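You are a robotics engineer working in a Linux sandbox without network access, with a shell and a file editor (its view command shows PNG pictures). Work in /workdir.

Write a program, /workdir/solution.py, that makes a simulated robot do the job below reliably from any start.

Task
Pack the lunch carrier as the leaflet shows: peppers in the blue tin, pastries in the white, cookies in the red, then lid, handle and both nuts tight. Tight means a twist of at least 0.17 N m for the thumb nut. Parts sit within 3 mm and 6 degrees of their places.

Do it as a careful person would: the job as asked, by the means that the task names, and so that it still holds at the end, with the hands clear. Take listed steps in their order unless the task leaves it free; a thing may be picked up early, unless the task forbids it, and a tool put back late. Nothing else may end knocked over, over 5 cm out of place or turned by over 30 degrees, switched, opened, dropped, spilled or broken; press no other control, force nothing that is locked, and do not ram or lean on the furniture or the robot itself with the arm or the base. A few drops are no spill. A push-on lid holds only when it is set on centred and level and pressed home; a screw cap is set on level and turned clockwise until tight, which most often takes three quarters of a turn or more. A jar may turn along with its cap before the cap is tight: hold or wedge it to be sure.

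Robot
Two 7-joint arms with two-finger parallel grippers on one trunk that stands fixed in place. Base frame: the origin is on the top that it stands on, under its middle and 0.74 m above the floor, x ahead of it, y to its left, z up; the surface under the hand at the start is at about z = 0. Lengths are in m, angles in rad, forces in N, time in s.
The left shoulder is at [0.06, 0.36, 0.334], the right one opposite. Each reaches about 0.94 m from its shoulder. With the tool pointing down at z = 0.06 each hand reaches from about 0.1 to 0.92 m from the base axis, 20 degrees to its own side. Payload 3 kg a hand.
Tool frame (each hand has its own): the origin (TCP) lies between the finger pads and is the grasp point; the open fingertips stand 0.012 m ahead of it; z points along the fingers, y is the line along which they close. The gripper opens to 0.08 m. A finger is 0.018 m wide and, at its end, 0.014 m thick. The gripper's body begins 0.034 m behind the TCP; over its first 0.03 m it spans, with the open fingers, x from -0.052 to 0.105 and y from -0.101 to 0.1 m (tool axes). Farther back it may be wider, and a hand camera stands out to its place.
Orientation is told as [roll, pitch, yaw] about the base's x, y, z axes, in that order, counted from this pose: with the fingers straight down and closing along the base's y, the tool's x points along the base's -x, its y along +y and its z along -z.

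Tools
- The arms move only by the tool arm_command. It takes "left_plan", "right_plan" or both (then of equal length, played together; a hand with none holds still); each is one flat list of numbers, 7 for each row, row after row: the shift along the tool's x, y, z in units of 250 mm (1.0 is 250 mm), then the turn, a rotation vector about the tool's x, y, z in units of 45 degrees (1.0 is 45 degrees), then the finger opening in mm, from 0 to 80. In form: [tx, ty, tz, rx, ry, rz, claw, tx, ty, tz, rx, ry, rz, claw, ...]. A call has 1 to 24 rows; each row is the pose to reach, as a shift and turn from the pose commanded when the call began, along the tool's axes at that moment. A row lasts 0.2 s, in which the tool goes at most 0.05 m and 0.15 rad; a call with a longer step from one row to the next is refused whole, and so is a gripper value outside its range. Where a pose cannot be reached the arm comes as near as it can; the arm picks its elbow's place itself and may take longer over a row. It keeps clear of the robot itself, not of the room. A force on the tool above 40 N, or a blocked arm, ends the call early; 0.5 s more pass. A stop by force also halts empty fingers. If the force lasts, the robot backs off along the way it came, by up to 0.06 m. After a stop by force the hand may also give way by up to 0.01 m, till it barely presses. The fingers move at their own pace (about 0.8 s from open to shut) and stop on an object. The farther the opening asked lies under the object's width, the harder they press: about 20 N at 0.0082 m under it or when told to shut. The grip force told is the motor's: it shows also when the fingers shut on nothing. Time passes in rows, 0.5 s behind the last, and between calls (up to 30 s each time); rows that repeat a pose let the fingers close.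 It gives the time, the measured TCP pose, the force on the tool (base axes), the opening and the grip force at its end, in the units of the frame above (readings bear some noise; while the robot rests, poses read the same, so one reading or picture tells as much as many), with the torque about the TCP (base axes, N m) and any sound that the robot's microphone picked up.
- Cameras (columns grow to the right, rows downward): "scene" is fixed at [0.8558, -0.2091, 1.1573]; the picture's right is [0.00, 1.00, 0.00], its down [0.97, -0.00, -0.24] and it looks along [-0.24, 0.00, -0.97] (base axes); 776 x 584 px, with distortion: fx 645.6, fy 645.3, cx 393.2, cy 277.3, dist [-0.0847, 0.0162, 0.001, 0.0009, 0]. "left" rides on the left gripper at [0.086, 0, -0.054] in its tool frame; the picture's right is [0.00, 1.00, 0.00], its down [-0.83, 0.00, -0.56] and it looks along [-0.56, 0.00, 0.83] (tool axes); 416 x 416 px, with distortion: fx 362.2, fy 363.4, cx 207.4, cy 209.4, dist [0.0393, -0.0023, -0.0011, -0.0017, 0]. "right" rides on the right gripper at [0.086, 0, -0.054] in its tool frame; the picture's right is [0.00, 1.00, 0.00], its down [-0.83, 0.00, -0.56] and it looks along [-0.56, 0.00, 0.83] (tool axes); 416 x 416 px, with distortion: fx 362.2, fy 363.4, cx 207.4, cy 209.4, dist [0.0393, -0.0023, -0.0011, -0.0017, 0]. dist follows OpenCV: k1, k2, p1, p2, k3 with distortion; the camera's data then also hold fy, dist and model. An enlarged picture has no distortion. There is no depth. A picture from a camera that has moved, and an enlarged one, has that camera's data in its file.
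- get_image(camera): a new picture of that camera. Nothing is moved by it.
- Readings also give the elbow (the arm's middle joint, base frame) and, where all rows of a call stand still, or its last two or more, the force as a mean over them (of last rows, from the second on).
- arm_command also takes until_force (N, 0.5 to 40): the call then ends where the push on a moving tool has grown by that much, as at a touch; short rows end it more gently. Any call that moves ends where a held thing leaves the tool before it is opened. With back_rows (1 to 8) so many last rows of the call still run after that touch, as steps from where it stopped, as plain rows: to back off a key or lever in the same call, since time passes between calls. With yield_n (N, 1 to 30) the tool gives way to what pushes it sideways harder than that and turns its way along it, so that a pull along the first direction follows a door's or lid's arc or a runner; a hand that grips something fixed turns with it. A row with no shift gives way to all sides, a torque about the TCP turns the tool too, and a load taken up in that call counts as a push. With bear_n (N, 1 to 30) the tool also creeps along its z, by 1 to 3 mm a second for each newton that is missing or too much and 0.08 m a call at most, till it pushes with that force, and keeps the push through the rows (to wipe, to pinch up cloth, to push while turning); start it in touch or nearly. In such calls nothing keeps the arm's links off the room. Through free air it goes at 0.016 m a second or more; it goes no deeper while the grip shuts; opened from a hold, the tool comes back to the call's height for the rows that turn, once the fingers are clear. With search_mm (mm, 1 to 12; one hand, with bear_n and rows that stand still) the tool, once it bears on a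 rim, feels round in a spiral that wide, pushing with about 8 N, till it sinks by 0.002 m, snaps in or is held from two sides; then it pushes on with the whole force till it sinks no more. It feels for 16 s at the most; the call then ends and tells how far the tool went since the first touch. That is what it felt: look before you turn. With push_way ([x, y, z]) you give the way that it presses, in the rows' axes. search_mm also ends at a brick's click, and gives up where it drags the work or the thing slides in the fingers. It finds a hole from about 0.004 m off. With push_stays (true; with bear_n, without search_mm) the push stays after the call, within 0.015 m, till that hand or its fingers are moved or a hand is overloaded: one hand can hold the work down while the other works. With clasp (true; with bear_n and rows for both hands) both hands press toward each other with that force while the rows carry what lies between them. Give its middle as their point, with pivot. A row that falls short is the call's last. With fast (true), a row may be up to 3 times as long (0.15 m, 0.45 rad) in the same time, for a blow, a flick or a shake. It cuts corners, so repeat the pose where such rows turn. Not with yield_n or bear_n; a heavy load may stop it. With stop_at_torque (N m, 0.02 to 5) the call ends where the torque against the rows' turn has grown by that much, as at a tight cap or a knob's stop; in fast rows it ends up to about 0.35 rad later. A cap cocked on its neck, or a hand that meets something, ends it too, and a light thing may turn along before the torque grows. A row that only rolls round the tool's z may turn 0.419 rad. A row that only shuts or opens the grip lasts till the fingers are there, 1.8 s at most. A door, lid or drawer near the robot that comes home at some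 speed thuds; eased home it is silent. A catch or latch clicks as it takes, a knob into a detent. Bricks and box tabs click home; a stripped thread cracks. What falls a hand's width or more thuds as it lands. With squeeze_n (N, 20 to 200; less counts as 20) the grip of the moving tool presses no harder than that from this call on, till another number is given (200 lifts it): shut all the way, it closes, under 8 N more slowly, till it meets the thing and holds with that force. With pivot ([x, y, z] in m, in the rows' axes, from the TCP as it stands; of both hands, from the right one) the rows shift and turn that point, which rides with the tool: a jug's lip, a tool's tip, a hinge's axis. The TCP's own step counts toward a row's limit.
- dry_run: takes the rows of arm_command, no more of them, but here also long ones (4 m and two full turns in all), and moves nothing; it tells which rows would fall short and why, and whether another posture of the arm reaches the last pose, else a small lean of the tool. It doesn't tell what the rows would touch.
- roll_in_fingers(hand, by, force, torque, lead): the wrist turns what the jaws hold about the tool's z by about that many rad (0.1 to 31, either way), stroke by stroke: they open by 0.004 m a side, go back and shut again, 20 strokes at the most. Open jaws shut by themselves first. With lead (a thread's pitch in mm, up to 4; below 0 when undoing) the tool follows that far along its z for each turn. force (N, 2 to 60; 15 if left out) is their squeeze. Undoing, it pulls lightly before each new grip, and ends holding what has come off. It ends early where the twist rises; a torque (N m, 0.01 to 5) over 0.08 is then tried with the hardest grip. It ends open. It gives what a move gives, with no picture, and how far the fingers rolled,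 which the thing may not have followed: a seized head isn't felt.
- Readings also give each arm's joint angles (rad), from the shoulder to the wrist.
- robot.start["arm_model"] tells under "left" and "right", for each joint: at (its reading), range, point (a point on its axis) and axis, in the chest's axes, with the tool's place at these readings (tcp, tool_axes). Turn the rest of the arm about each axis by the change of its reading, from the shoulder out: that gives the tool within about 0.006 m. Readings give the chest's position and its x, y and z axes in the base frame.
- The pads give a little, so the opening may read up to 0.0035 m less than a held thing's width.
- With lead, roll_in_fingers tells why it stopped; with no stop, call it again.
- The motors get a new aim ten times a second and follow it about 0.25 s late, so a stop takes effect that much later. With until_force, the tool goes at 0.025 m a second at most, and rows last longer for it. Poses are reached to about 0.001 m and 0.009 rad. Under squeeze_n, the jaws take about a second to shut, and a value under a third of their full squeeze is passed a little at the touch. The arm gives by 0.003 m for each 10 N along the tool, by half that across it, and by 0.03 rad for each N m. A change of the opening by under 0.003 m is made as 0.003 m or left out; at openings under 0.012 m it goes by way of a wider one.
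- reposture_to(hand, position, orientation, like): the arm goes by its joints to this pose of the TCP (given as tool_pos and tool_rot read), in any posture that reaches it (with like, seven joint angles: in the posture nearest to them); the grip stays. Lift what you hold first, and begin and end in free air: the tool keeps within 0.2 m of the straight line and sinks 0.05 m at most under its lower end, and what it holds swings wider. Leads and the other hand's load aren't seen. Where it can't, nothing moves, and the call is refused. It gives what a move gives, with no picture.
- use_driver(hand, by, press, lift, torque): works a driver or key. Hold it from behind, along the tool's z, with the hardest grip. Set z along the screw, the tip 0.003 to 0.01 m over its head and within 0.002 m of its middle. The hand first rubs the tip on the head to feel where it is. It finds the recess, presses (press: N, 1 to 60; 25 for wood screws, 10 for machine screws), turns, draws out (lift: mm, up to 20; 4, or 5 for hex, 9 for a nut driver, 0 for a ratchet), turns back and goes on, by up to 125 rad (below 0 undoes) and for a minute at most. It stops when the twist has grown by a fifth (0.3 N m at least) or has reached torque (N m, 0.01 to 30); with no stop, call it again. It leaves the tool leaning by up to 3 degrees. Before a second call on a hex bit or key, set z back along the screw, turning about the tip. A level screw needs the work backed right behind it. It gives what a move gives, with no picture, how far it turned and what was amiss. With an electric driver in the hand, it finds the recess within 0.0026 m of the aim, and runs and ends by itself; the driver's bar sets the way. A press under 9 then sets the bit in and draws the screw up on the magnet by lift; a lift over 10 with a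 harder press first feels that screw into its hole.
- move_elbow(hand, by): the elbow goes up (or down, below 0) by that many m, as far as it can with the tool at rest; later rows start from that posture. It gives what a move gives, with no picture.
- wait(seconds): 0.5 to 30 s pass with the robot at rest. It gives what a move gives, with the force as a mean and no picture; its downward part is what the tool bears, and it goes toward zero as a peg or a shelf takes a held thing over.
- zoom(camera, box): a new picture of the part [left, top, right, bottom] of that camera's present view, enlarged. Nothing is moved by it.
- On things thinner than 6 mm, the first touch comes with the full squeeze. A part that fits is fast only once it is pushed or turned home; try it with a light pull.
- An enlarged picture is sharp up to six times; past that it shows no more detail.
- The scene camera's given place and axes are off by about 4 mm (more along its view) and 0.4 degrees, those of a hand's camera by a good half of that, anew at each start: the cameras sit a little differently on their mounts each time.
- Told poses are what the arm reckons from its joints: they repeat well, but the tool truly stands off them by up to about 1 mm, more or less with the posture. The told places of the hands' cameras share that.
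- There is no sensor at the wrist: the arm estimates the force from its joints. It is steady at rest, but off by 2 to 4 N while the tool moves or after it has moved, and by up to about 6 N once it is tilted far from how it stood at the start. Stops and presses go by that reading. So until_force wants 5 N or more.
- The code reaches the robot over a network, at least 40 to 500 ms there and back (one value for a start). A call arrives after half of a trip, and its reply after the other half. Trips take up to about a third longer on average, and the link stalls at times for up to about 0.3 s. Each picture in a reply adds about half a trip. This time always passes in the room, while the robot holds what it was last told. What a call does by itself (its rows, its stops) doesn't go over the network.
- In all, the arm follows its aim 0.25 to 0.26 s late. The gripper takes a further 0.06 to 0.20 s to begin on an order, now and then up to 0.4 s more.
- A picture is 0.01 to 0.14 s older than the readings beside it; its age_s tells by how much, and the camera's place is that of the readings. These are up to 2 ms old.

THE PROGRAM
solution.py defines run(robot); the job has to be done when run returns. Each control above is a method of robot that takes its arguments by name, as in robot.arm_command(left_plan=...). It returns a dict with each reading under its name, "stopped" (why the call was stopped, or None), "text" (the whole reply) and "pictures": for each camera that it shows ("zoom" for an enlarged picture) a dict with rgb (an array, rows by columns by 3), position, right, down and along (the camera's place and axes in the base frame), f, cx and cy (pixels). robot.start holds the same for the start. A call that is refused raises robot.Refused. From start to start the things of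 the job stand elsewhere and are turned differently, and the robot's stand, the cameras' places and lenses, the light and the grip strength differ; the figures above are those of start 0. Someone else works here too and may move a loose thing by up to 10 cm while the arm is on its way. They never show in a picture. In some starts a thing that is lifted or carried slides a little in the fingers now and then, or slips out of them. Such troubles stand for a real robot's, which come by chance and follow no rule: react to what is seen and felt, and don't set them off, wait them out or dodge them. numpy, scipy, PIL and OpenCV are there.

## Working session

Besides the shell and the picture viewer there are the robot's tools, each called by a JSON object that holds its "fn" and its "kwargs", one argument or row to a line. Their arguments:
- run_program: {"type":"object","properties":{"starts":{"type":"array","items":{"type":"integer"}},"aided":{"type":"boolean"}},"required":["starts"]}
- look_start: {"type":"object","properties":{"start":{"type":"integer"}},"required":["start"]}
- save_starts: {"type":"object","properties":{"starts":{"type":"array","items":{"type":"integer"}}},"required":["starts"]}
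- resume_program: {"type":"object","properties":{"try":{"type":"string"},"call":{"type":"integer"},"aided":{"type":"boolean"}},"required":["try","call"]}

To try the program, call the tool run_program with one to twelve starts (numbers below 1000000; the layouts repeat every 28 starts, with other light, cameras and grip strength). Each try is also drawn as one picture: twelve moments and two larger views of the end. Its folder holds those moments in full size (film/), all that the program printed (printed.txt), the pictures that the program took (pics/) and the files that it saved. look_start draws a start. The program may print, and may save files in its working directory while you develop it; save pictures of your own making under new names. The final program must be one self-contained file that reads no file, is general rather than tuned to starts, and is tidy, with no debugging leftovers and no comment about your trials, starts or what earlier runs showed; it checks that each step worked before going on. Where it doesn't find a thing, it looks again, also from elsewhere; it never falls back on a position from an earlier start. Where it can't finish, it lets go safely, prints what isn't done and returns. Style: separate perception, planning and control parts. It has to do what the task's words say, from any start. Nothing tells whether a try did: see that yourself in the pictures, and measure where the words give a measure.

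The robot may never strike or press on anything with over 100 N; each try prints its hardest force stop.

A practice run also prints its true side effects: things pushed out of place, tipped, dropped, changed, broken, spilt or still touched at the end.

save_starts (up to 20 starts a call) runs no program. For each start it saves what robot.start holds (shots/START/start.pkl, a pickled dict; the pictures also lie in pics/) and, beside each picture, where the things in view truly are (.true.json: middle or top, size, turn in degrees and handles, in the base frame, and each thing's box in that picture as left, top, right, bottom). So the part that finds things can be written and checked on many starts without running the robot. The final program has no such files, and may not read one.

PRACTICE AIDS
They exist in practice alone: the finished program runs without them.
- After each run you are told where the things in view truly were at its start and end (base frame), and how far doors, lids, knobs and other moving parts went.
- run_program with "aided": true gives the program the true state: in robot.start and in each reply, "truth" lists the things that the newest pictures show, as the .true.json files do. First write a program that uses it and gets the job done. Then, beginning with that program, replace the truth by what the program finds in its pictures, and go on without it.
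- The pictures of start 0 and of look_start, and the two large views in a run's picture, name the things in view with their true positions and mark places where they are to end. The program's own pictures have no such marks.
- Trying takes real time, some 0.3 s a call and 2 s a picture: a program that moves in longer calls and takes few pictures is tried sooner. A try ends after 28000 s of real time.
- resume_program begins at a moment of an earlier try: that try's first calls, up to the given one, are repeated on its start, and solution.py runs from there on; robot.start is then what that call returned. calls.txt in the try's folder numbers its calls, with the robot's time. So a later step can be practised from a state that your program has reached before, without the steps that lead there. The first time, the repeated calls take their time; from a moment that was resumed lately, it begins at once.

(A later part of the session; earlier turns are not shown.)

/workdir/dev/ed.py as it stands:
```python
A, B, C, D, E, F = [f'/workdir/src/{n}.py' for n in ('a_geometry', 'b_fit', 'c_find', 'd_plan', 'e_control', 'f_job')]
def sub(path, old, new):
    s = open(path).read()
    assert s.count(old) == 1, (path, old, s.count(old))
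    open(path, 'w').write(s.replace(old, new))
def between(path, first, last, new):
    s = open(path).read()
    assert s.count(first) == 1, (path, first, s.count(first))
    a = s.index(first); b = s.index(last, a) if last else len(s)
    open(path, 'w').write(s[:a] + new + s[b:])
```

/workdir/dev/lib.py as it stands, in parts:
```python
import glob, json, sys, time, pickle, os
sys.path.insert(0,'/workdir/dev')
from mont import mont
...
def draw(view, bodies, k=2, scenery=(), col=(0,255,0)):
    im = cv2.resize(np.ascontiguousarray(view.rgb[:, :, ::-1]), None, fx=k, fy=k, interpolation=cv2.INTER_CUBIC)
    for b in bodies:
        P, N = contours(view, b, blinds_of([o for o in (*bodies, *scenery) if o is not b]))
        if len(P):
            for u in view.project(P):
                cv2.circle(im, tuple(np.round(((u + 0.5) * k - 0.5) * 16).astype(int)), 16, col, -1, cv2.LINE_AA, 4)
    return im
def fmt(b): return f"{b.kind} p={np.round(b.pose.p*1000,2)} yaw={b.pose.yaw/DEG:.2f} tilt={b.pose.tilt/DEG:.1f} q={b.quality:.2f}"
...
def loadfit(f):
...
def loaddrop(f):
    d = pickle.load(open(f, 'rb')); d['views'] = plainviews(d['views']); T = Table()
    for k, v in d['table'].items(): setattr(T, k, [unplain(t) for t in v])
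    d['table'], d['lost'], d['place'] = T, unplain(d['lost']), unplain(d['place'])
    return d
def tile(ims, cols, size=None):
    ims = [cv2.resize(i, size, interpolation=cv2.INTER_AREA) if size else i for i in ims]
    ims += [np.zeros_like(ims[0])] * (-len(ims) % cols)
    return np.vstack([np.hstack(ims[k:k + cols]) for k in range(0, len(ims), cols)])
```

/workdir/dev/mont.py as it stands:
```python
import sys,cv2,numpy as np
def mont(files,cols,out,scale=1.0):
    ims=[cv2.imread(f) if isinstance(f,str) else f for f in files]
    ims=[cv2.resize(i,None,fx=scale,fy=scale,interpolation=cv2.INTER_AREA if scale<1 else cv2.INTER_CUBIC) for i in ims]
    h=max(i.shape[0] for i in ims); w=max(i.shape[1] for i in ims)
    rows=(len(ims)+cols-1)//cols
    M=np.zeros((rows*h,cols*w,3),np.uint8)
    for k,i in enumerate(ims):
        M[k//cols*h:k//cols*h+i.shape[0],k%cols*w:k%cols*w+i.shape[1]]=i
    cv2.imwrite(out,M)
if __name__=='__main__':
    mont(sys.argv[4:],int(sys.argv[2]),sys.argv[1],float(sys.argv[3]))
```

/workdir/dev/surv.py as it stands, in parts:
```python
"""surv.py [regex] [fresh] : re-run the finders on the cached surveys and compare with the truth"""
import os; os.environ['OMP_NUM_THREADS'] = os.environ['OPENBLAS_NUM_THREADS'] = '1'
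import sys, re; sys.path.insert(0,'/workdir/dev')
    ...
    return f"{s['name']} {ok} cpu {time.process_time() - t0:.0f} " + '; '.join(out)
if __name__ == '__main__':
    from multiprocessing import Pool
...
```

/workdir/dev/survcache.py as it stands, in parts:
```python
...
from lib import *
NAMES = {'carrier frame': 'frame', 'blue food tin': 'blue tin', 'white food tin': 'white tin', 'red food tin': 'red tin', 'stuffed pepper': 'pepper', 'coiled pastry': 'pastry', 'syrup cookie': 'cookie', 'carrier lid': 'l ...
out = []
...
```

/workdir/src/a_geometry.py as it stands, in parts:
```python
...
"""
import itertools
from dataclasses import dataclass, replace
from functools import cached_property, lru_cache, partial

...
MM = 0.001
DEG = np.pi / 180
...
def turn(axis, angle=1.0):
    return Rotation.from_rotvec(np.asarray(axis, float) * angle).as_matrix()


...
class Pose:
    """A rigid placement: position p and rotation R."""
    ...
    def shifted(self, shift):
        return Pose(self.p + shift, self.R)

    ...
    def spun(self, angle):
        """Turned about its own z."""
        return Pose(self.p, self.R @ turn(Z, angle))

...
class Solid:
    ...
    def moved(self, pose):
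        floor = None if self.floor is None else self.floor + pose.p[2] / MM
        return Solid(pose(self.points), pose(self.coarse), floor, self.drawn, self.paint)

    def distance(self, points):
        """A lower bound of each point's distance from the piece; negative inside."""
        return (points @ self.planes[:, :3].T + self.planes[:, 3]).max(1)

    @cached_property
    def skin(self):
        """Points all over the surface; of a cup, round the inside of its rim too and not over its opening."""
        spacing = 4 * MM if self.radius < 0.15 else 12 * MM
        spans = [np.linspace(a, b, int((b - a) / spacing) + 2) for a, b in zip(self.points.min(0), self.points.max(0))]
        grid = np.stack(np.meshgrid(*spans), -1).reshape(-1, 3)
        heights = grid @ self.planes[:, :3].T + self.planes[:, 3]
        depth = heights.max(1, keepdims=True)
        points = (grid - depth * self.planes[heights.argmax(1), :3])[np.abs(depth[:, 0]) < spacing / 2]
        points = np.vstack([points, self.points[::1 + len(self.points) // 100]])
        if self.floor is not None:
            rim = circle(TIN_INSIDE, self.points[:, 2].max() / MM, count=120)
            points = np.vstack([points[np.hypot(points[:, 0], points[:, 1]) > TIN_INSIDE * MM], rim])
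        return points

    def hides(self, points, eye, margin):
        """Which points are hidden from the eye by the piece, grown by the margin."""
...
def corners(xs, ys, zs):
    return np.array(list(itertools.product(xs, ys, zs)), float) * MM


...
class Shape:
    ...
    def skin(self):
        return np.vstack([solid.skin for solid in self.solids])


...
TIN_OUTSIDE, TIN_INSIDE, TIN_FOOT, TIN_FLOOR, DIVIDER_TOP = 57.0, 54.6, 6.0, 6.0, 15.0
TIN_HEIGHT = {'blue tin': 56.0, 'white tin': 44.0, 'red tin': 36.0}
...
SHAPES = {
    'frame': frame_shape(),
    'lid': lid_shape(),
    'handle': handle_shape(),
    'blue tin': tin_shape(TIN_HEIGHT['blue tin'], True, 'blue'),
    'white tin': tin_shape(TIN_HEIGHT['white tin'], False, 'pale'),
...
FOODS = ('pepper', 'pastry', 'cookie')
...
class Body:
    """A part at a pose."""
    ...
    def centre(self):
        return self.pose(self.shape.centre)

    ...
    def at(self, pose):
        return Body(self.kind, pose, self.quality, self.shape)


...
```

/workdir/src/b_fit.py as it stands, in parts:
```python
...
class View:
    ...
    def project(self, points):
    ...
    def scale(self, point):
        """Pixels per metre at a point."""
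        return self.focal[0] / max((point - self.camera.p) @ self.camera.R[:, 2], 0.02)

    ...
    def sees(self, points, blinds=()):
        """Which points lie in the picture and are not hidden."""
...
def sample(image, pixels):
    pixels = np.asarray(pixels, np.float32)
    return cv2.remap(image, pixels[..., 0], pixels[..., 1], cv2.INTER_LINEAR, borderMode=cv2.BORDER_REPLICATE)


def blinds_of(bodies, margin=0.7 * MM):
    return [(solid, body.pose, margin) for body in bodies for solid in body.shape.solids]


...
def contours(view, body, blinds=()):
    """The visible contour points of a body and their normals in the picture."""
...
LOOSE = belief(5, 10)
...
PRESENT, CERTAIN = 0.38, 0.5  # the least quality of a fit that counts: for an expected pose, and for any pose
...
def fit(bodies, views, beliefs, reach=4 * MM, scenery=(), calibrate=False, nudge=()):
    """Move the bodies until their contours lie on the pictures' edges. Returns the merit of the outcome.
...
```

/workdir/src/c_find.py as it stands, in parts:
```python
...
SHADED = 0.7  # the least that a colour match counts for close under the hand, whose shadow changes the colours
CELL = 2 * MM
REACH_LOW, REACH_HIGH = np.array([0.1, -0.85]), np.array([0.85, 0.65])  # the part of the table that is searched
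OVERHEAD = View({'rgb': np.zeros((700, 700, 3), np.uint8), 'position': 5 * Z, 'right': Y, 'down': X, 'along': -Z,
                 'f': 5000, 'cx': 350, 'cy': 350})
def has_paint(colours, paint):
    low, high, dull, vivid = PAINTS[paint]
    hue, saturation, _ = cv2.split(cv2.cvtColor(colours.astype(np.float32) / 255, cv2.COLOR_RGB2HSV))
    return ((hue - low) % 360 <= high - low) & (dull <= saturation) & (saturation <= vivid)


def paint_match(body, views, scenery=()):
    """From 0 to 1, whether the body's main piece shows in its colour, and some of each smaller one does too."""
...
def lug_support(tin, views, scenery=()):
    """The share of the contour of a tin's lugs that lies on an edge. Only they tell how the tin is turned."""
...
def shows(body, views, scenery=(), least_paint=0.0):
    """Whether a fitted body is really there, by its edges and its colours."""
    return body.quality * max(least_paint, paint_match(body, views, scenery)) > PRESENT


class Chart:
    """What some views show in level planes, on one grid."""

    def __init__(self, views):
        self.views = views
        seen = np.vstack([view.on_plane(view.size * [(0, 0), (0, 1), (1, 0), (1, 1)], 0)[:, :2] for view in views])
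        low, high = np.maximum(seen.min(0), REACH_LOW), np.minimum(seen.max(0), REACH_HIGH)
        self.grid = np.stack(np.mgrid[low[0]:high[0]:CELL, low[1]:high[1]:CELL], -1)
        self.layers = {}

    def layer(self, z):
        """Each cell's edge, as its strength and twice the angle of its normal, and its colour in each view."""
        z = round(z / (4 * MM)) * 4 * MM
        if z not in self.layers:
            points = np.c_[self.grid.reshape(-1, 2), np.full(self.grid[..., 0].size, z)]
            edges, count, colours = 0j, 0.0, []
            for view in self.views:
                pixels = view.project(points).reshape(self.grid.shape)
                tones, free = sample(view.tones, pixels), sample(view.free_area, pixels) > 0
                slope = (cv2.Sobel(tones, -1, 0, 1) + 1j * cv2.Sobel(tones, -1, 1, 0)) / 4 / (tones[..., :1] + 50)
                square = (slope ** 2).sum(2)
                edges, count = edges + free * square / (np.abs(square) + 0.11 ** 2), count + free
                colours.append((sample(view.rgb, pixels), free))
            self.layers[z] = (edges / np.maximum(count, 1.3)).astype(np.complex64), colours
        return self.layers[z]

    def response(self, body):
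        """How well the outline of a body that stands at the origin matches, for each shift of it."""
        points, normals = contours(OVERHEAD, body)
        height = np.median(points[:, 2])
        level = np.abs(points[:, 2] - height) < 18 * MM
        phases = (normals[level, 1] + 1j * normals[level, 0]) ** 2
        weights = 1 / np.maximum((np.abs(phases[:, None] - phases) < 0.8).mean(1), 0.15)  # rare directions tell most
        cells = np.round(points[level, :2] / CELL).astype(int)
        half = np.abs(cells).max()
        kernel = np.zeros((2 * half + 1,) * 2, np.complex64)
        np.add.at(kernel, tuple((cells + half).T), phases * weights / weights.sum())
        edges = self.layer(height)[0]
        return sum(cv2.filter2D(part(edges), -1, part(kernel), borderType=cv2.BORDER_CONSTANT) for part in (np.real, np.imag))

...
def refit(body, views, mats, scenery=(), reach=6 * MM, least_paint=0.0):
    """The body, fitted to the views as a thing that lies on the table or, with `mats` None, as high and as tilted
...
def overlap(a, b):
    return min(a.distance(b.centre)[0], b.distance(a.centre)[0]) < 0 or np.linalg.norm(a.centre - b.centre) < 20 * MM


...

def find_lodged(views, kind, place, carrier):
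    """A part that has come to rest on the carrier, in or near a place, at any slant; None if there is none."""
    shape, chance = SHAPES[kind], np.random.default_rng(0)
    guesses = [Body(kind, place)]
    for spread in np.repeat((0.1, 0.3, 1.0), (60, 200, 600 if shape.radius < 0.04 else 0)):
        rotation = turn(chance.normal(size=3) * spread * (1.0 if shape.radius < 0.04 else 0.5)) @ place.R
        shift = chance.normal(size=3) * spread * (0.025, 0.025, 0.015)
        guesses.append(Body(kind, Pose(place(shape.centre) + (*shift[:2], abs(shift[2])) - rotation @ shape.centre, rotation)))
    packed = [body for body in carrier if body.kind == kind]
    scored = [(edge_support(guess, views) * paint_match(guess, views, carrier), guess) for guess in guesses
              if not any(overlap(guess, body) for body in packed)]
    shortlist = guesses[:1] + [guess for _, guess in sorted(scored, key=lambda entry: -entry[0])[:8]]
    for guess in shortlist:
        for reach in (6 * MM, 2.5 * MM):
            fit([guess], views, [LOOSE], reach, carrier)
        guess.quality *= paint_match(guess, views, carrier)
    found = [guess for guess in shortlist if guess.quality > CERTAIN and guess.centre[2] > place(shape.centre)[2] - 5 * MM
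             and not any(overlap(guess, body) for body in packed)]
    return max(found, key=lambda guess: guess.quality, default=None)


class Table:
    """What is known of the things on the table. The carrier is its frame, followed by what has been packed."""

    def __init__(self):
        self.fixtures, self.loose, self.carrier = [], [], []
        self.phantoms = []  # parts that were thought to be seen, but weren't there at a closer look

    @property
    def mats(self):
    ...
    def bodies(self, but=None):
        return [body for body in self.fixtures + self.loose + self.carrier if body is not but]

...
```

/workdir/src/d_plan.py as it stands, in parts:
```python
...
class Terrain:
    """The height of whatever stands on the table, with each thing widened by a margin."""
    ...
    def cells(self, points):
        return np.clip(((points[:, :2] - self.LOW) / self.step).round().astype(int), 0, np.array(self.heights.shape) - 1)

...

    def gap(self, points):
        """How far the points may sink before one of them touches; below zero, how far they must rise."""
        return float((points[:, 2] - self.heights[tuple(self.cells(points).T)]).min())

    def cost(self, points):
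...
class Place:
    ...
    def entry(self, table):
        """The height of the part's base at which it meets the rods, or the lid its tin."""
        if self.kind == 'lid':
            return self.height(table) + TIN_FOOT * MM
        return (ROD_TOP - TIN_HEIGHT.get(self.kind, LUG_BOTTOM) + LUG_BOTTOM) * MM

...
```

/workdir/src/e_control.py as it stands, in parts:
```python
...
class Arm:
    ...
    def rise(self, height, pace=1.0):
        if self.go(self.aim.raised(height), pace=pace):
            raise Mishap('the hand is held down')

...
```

View /workdir/v/a.png

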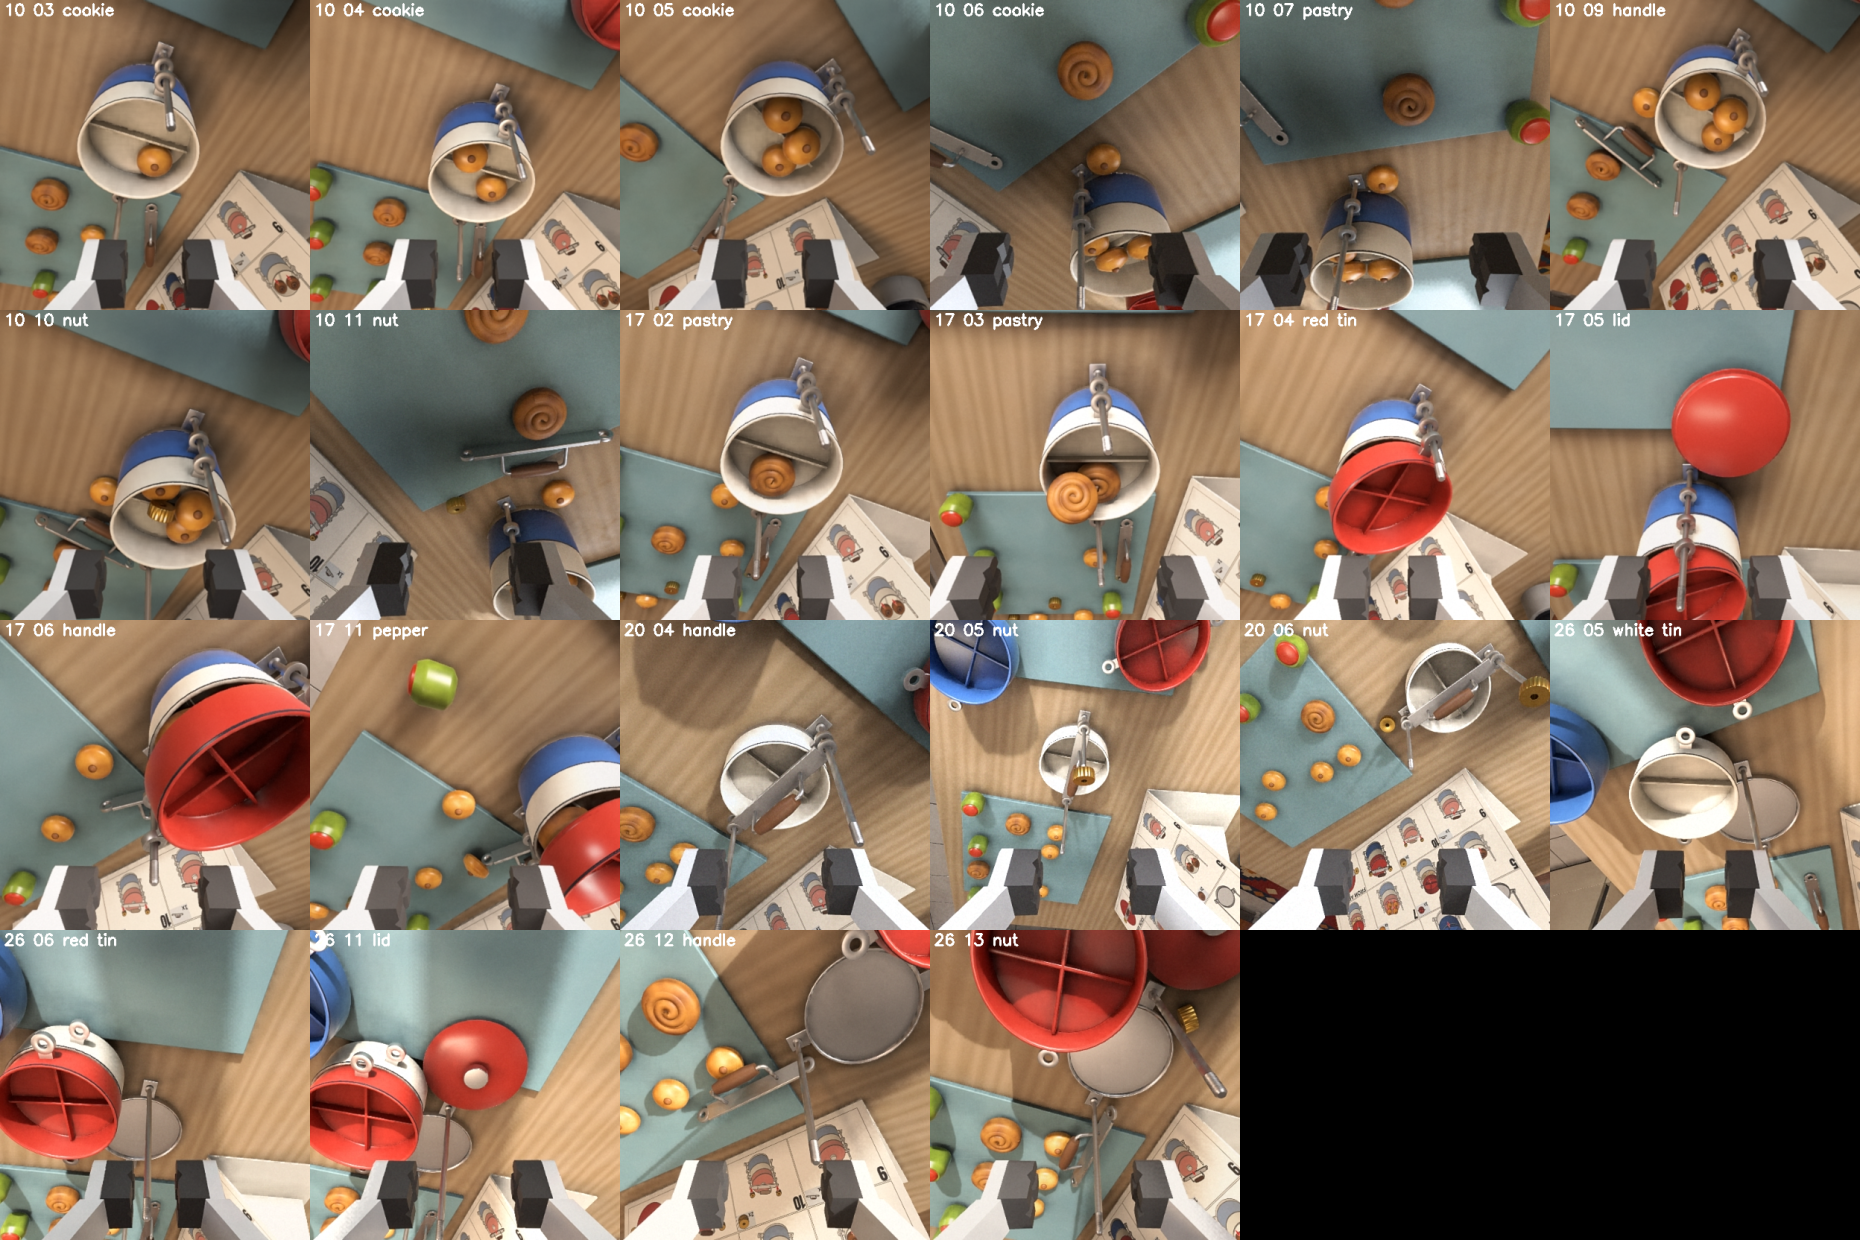

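```bash
cd /workdir; cp -r src /tmp/src032; python3 - <<'E'
import sys; sys.path.insert(0,'dev')
from ed import *
sub(C, '''class Chart:
    """What some views show in level planes, on one grid."""
''', '''def edge_field(tones):
    """Each pixel's edge, as its strength and twice the angle of its normal."""
    slope = (cv2.Sobel(tones, -1, 0, 1) + 1j * cv2.Sobel(tones, -1, 1, 0)) / 4 / (tones[..., :1] + 50)
    square = (slope ** 2).sum(2)
    return square / (np.abs(square) + 0.11 ** 2)


def edge_phases(normals):
    return (normals[:, 1] + 1j * normals[:, 0]) ** 2


class Chart:
    """What some views show in level planes, on one grid."""
''')
sub(C, '''        """Each cell's edge, as its strength and twice the angle of its normal, and its colour in each view."""''',
       '''        """Each cell's edge, and its colour in each view."""''')
sub(C, '''                tones, free = sample(view.tones, pixels), sample(view.free_area, pixels) > 0
                slope = (cv2.Sobel(tones, -1, 0, 1) + 1j * cv2.Sobel(tones, -1, 1, 0)) / 4 / (tones[..., :1] + 50)
                square = (slope ** 2).sum(2)
                edges, count = edges + free * square / (np.abs(square) + 0.11 ** 2), count + free
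''', '''                free = sample(view.free_area, pixels) > 0
                edges, count = edges + free * edge_field(sample(view.tones, pixels)), count + free
''')
sub(C, "        phases = (normals[level, 1] + 1j * normals[level, 0]) ** 2\n", "        phases = edge_phases(normals[level])\n")
between(C, "def find_lodged(", "class Table:", '''def slants(kind):
    """Rotations that come near to any way in which a part may come to rest after a fall, but for a round part's spin."""
    if kind == 'handle':
        angles = itertools.product(np.arange(0, 180, 7.5), (0, -12, 12), (0, -30, 30, -62, 62, -94, 94))
        return Rotation.from_euler('ZYX', list(angles), degrees=True).as_matrix()
    step = 9 * MM / min(SHAPES[kind].radius, TIN_OUTSIDE * MM)
    tilts = np.arange(0, (180 if kind in FOODS else 40 if kind == 'lid' else 95) * DEG + step / 2, step)
    return [turn(Z, yaw) @ turn(Y, tilt) for tilt in tilts
            for yaw in np.linspace(0, 2 * np.pi, int(2 * np.pi * abs(np.sin(tilt)) / step) + 1, endpoint=False)]


def lodgings(views, kind, spot, others):
    """The points near a spot at which a part may rest on the table or on other things, and where its colour shows."""
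    shape, step = SHAPES[kind], np.clip(SHAPES[kind].radius / 4, 4 * MM, 8 * MM)
    span = np.arange(-STRAY, STRAY, step)
    points = corners((spot[0] + span) / MM, (spot[1] + span) / MM, np.arange(6, 200, step / MM))
    size = min(shape.radius, 40 * MM)
    low, high = (Terrain(others, margin).under(points) for margin in (2 * MM, size))
    points = points[(low + 4 * MM < points[:, 2]) & (points[:, 2] < high + 1.5 * size)]
    for other in others:
        points = points[np.linalg.norm(points - other.centre, axis=1) > 20 * MM * (other.kind == kind)]
    colours, sights = np.zeros((2, len(points)))
    for view in views:
        painted = has_paint(view.rgb, shape.solids[0].paint).astype(np.float32)
        painted = cv2.blur(painted, (int(size * view.scale(spot)),) * 2)
        seen = view.sees(points, blinds_of(others, -3 * MM))
        colours += seen * np.concatenate([sample(painted, part[None])[0] for part in
                                          np.array_split(view.project(points), len(points) // 30000 + 1)])
        sights += seen
    return points[colours > (0.2 if kind == 'handle' else 0.45) * np.maximum(sights, 1)]


def find_astray(views, kind, spot, others):
    """A part that has come to rest near a spot, at any slant and on anything; None if there is none."""
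    shape, centres, guesses = SHAPES[kind], lodgings(views, kind, spot, others), []
    if not len(centres):
        return None
    plain = replace(shape, solids=shape.solids[:1], edges=shape.edges[:1], round=True) if kind in TIN_HEIGHT else shape
    centres, middle = centres[::len(centres) // 6000 + 1], np.median(centres, axis=0)
    fields = [edge_field(view.tones) * view.free_area for view in views]
    fields = [cv2.GaussianBlur(np.dstack([field.real, field.imag]), (0, 0), min(shape.radius / 8, 3 * MM) * view.scale(middle))
              for field, view in zip(fields, views)]
    for rotation in slants(kind):
        sketch, scores = Body(kind, Pose(middle - rotation @ shape.centre, rotation), shape=plain), 0.0
        for view, field in zip(views, fields):
            points, normals = (part[::len(part) // 50 + 1] for part in contours(view.bared, sketch))
            pixels = view.project((points + (centres - middle)[:, None]).reshape(-1, 3)).reshape(len(centres), -1, 2)
            scores += (sample(field, pixels) @ (1, 1j) / edge_phases(normals)).real.mean(1)
        guesses += [(scores[k], sketch.at(sketch.pose.shifted(centres[k] - middle))) for k in np.argsort(-scores)[:3]]
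    found = []
    for _, guess in sorted(guesses, key=lambda entry: -entry[0]):
        if len(found) < 24 and sum(np.linalg.norm(guess.centre - body.centre) < shape.radius for body in found) < 12:
            found.append(guess)
    for body in found:
        for reach in (7 * MM, 2.5 * MM):
            fit([body], views, [LOOSE], reach, others)
        body.quality *= paint_match(body, views, others)
    best = max((body for body in found if not any(overlap(body, other) for other in others if other.kind == kind)),
               key=lambda body: body.quality, default=None)
    if best and kind in TIN_HEIGHT:
        spins = [Body(kind, best.pose.spun(angle)) for angle in np.arange(0, 180, 2) * DEG]
        best = refit(max(spins, key=lambda tin: lug_support(tin, views, others)), views, None, others, 2.5 * MM)
    return best if best and best.quality > PRESENT else None


''')
sub(C, "CELL = 2 * MM\n", "CELL = 2 * MM\nSTRAY = 0.13  # how far round a spot a fallen part is looked for\n")
sub(B, '''    @cached_property
    def free_area(self):''', '''    @cached_property
    def bared(self):
        """The same view, as if nothing hid any of it and it had no border."""
        view = copy(self)
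        view.blinds, view.inside = [], lambda pixels: np.ones(len(pixels), bool)
        return view

    @cached_property
    def free_area(self):''')
sub(A, "import itertools\n", "import itertools\nfrom copy import copy\n")
sub(D, '''    def gap(self, points):
        """How far the points may sink before one of them touches; below zero, how far they must rise."""
        return float((points[:, 2] - self.heights[tuple(self.cells(points).T)]).min())
''', '''    def under(self, points):
        return self.heights[tuple(self.cells(points).T)]

    def gap(self, points):
        """How far the points may sink before one of them touches; below zero, how far they must rise."""
        return float((points[:, 2] - self.under(points)).min())
''')
E
cat > dev/astray.py <<'E'
import os; os.environ['OMP_NUM_THREADS'] = os.environ['OPENBLAS_NUM_THREADS'] = '1'
import sys, re; sys.path.insert(0,'/workdir/dev')
from lib import *
cv2.setNumThreads(1)
NAMES = {'blue food tin': 'blue tin', 'white food tin': 'white tin', 'red food tin': 'red tin', 'stuffed pepper': 'pepper', 'coiled pastry': 'pastry', 'syrup cookie': 'cookie', 'carrier lid': 'lid', 'carrier handle': 'handle'}
mid = lambda b: b.pose((b.shape.skin.min(0) + b.shape.skin.max(0)) / 2)
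def series(run):
    out, extra = [], []
    for f in sorted(glob.glob(run + '/drop*.pkl')):
        d = loaddrop(f); kind = d['kind']
        if not d['views']: continue
        others = d['table'].bodies() + extra; t0 = time.process_time()
        spot = np.r_[d['lost'].centre[:2], 0.04]
        n = len(lodgings(d['views'], kind, spot, others))
        b = find_astray(d['views'], kind, spot, others)
        T = [t for t in d['truth'] if NAMES.get(t['name']) == kind]
        t = b and T and min(T, key=lambda t: np.linalg.norm(mid(b) - t['centre']))
        text = f"{f[23:-4]} {kind} n{n} cpu {time.process_time() - t0:.0f} " + (fmt(b) if b else 'NONE') + (f" err {np.round((mid(b) - t['centre']) / MM)} tilt {t['tilt']}" if t else '')
        im = np.hstack([draw(v, [b] if b else [], 1, others) for v in d['views']]); cv2.putText(im, f[23:-4].replace('/drop', ' '), (5, 20), 0, 0.7, (255, 255, 255), 2)
        if b: extra.append(b)
        out.append((text, im))
    return out
def lodged51(k):
    d = loadfit(f'/workdir/runs/030_start51/fit{k:03d}_check.pkl'); fr = d['after'][1]; fr = Body('frame', fr.pose); t0 = time.process_time()
    b = find_astray(d['views'], 'blue tin', fr.pose.p + Z * 0.03, [fr])
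    return [(f'51/{k} cpu {time.process_time() - t0:.0f} {b and (fmt(b), mid(b))}', np.hstack([draw(v, [b] if b else [], 1, [fr]) for v in d['views']]))]
def job(a): return lodged51(a) if isinstance(a, int) else series(a)
if __name__ == '__main__':
    from multiprocessing import Pool
    jobs = [j for j in sorted(set(os.path.dirname(f) for f in glob.glob('/workdir/runs/*/drop*.pkl'))) + [7, 9] if re.search((sys.argv + ['.'])[1], str(j))]
    with Pool(2) as p: R = sum(p.map(job, jobs, 1), [])
    for t, _ in R: print(t)
    cv2.imwrite('/workdir/v/a.png', tile([i for _, i in R], 3, (660, 330)))
E
timeout 550 python3 dev/astray.py
```

```text
10/drop03 cookie n2064 cpu 3 cookie p=[444.96 -56.39  74.64] yaw=6.01 tilt=179.0 q=0.77 err [-2.  1. -7.] tilt 0
10/drop04 cookie n2088 cpu 4 cookie p=[488.33 -98.07  77.9 ] yaw=-159.64 tilt=161.6 q=0.75 err [-1.  2. -9.] tilt 17
10/drop05 cookie n3066 cpu 4 cookie p=[448.85 -93.38  81.61] yaw=133.61 tilt=151.3 q=0.72 err [-1.  3. -5.] tilt 25
10/drop06 cookie n1584 cpu 4 cookie p=[503.18 -10.58  13.68] yaw=-120.26 tilt=178.6 q=0.86 err [-0.  0. -8.] tilt 0
10/drop07 pastry n687 cpu 3 pastry p=[550.34  92.4    7.72] yaw=0.01 tilt=1.9 q=0.92 err [ 0.  1. -1.] tilt 0
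10/drop09 handle n9093 cpu 21 handle p=[534.07  67.11  18.73] yaw=159.83 tilt=94.5 q=0.72 err [-0.  1.  0.] tilt 94
10/drop10 nut n17198 cpu 4 nut p=[ 498.03 -108.2    98.92] yaw=-26.28 tilt=120.7 q=0.62
10/drop11 nut n10116 cpu 4 nut p=[419.73  25.09  10.95] yaw=-174.19 tilt=118.2 q=0.69
17/drop02 pastry n514 cpu 2 pastry p=[ 459.79 -136.3    59.87] yaw=102.80 tilt=0.1 q=0.82 err [ 1. -0. -1.] tilt 0
17/drop03 pastry n904 cpu 3 pastry p=[ 489.53 -134.43   98.45] yaw=-116.66 tilt=51.9 q=0.85 err [ 1. -0.  3.] tilt 51
17/drop04 red tin n3298 cpu 12 red tin p=[ 467.12 -160.14  102.22] yaw=-91.75 tilt=19.9 q=0.73 err [-0. -0.  4.] tilt 20
17/drop05 lid n2034 cpu 4 lid p=[ 418.37 -300.85   21.03] yaw=0.00 tilt=0.2 q=0.38 err [ 0. -1. 16.] tilt 180
17/drop06 handle n8528 cpu 21 handle p=[402.18 -80.73  -4.13] yaw=55.64 tilt=70.7 q=0.59 err [-15.  -5. -14.] tilt 90
17/drop11 pepper n178 cpu 2 pepper p=[ 625.49 -161.07   18.24] yaw=22.38 tilt=85.0 q=0.79 err [-0. -1.  0.] tilt 86
20/drop04 handle n9975 cpu 22 handle p=[ 464.1  -196.07   47.53] yaw=87.69 tilt=0.5 q=0.60 err [ 0.  0. -0.] tilt 0
20/drop05 nut n11078 cpu 4 nut p=[ 438.78 -163.45   13.81] yaw=-168.45 tilt=88.9 q=0.82
20/drop06 nut n11584 cpu 4 nut p=[471.34 -92.66  -0.55] yaw=56.48 tilt=17.1 q=0.81
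26/drop05 white tin n5020 cpu 15 white tin p=[ 518.24 -252.78    9.39] yaw=-113.09 tilt=1.2 q=0.79 err [-0. -0.  3.] tilt 1
26/drop06 red tin n2137 cpu 9 red tin p=[ 539.67 -243.45   44.29] yaw=98.52 tilt=2.8 q=0.75 err [-0. -0.  3.] tilt 3
26/drop11 lid n2768 cpu 5 lid p=[ 445.16 -308.4     7.74] yaw=51.43 tilt=0.2 q=0.87 err [-1.  1.  3.] tilt 0
26/drop12 handle n9777 cpu 23 handle p=[434.21 -27.01  17.31] yaw=90.33 tilt=65.2 q=0.70 err [-1.  0.  1.] tilt 65
26/drop13 nut n12396 cpu 4 nut p=[ 415.97 -225.24   12.03] yaw=-139.72 tilt=89.4 q=0.80
51/7 cpu 8 ('blue tin p=[ 504.45 -179.33   32.29] yaw=165.37 tilt=31.7 q=0.74', array([ 0.5202, -0.1757,  0.0586]))
51/9 cpu 8 ('blue tin p=[ 504.32 -179.52   32.1 ] yaw=165.27 tilt=31.6 q=0.73', array([ 0.5201, -0.1759,  0.0584]))
```

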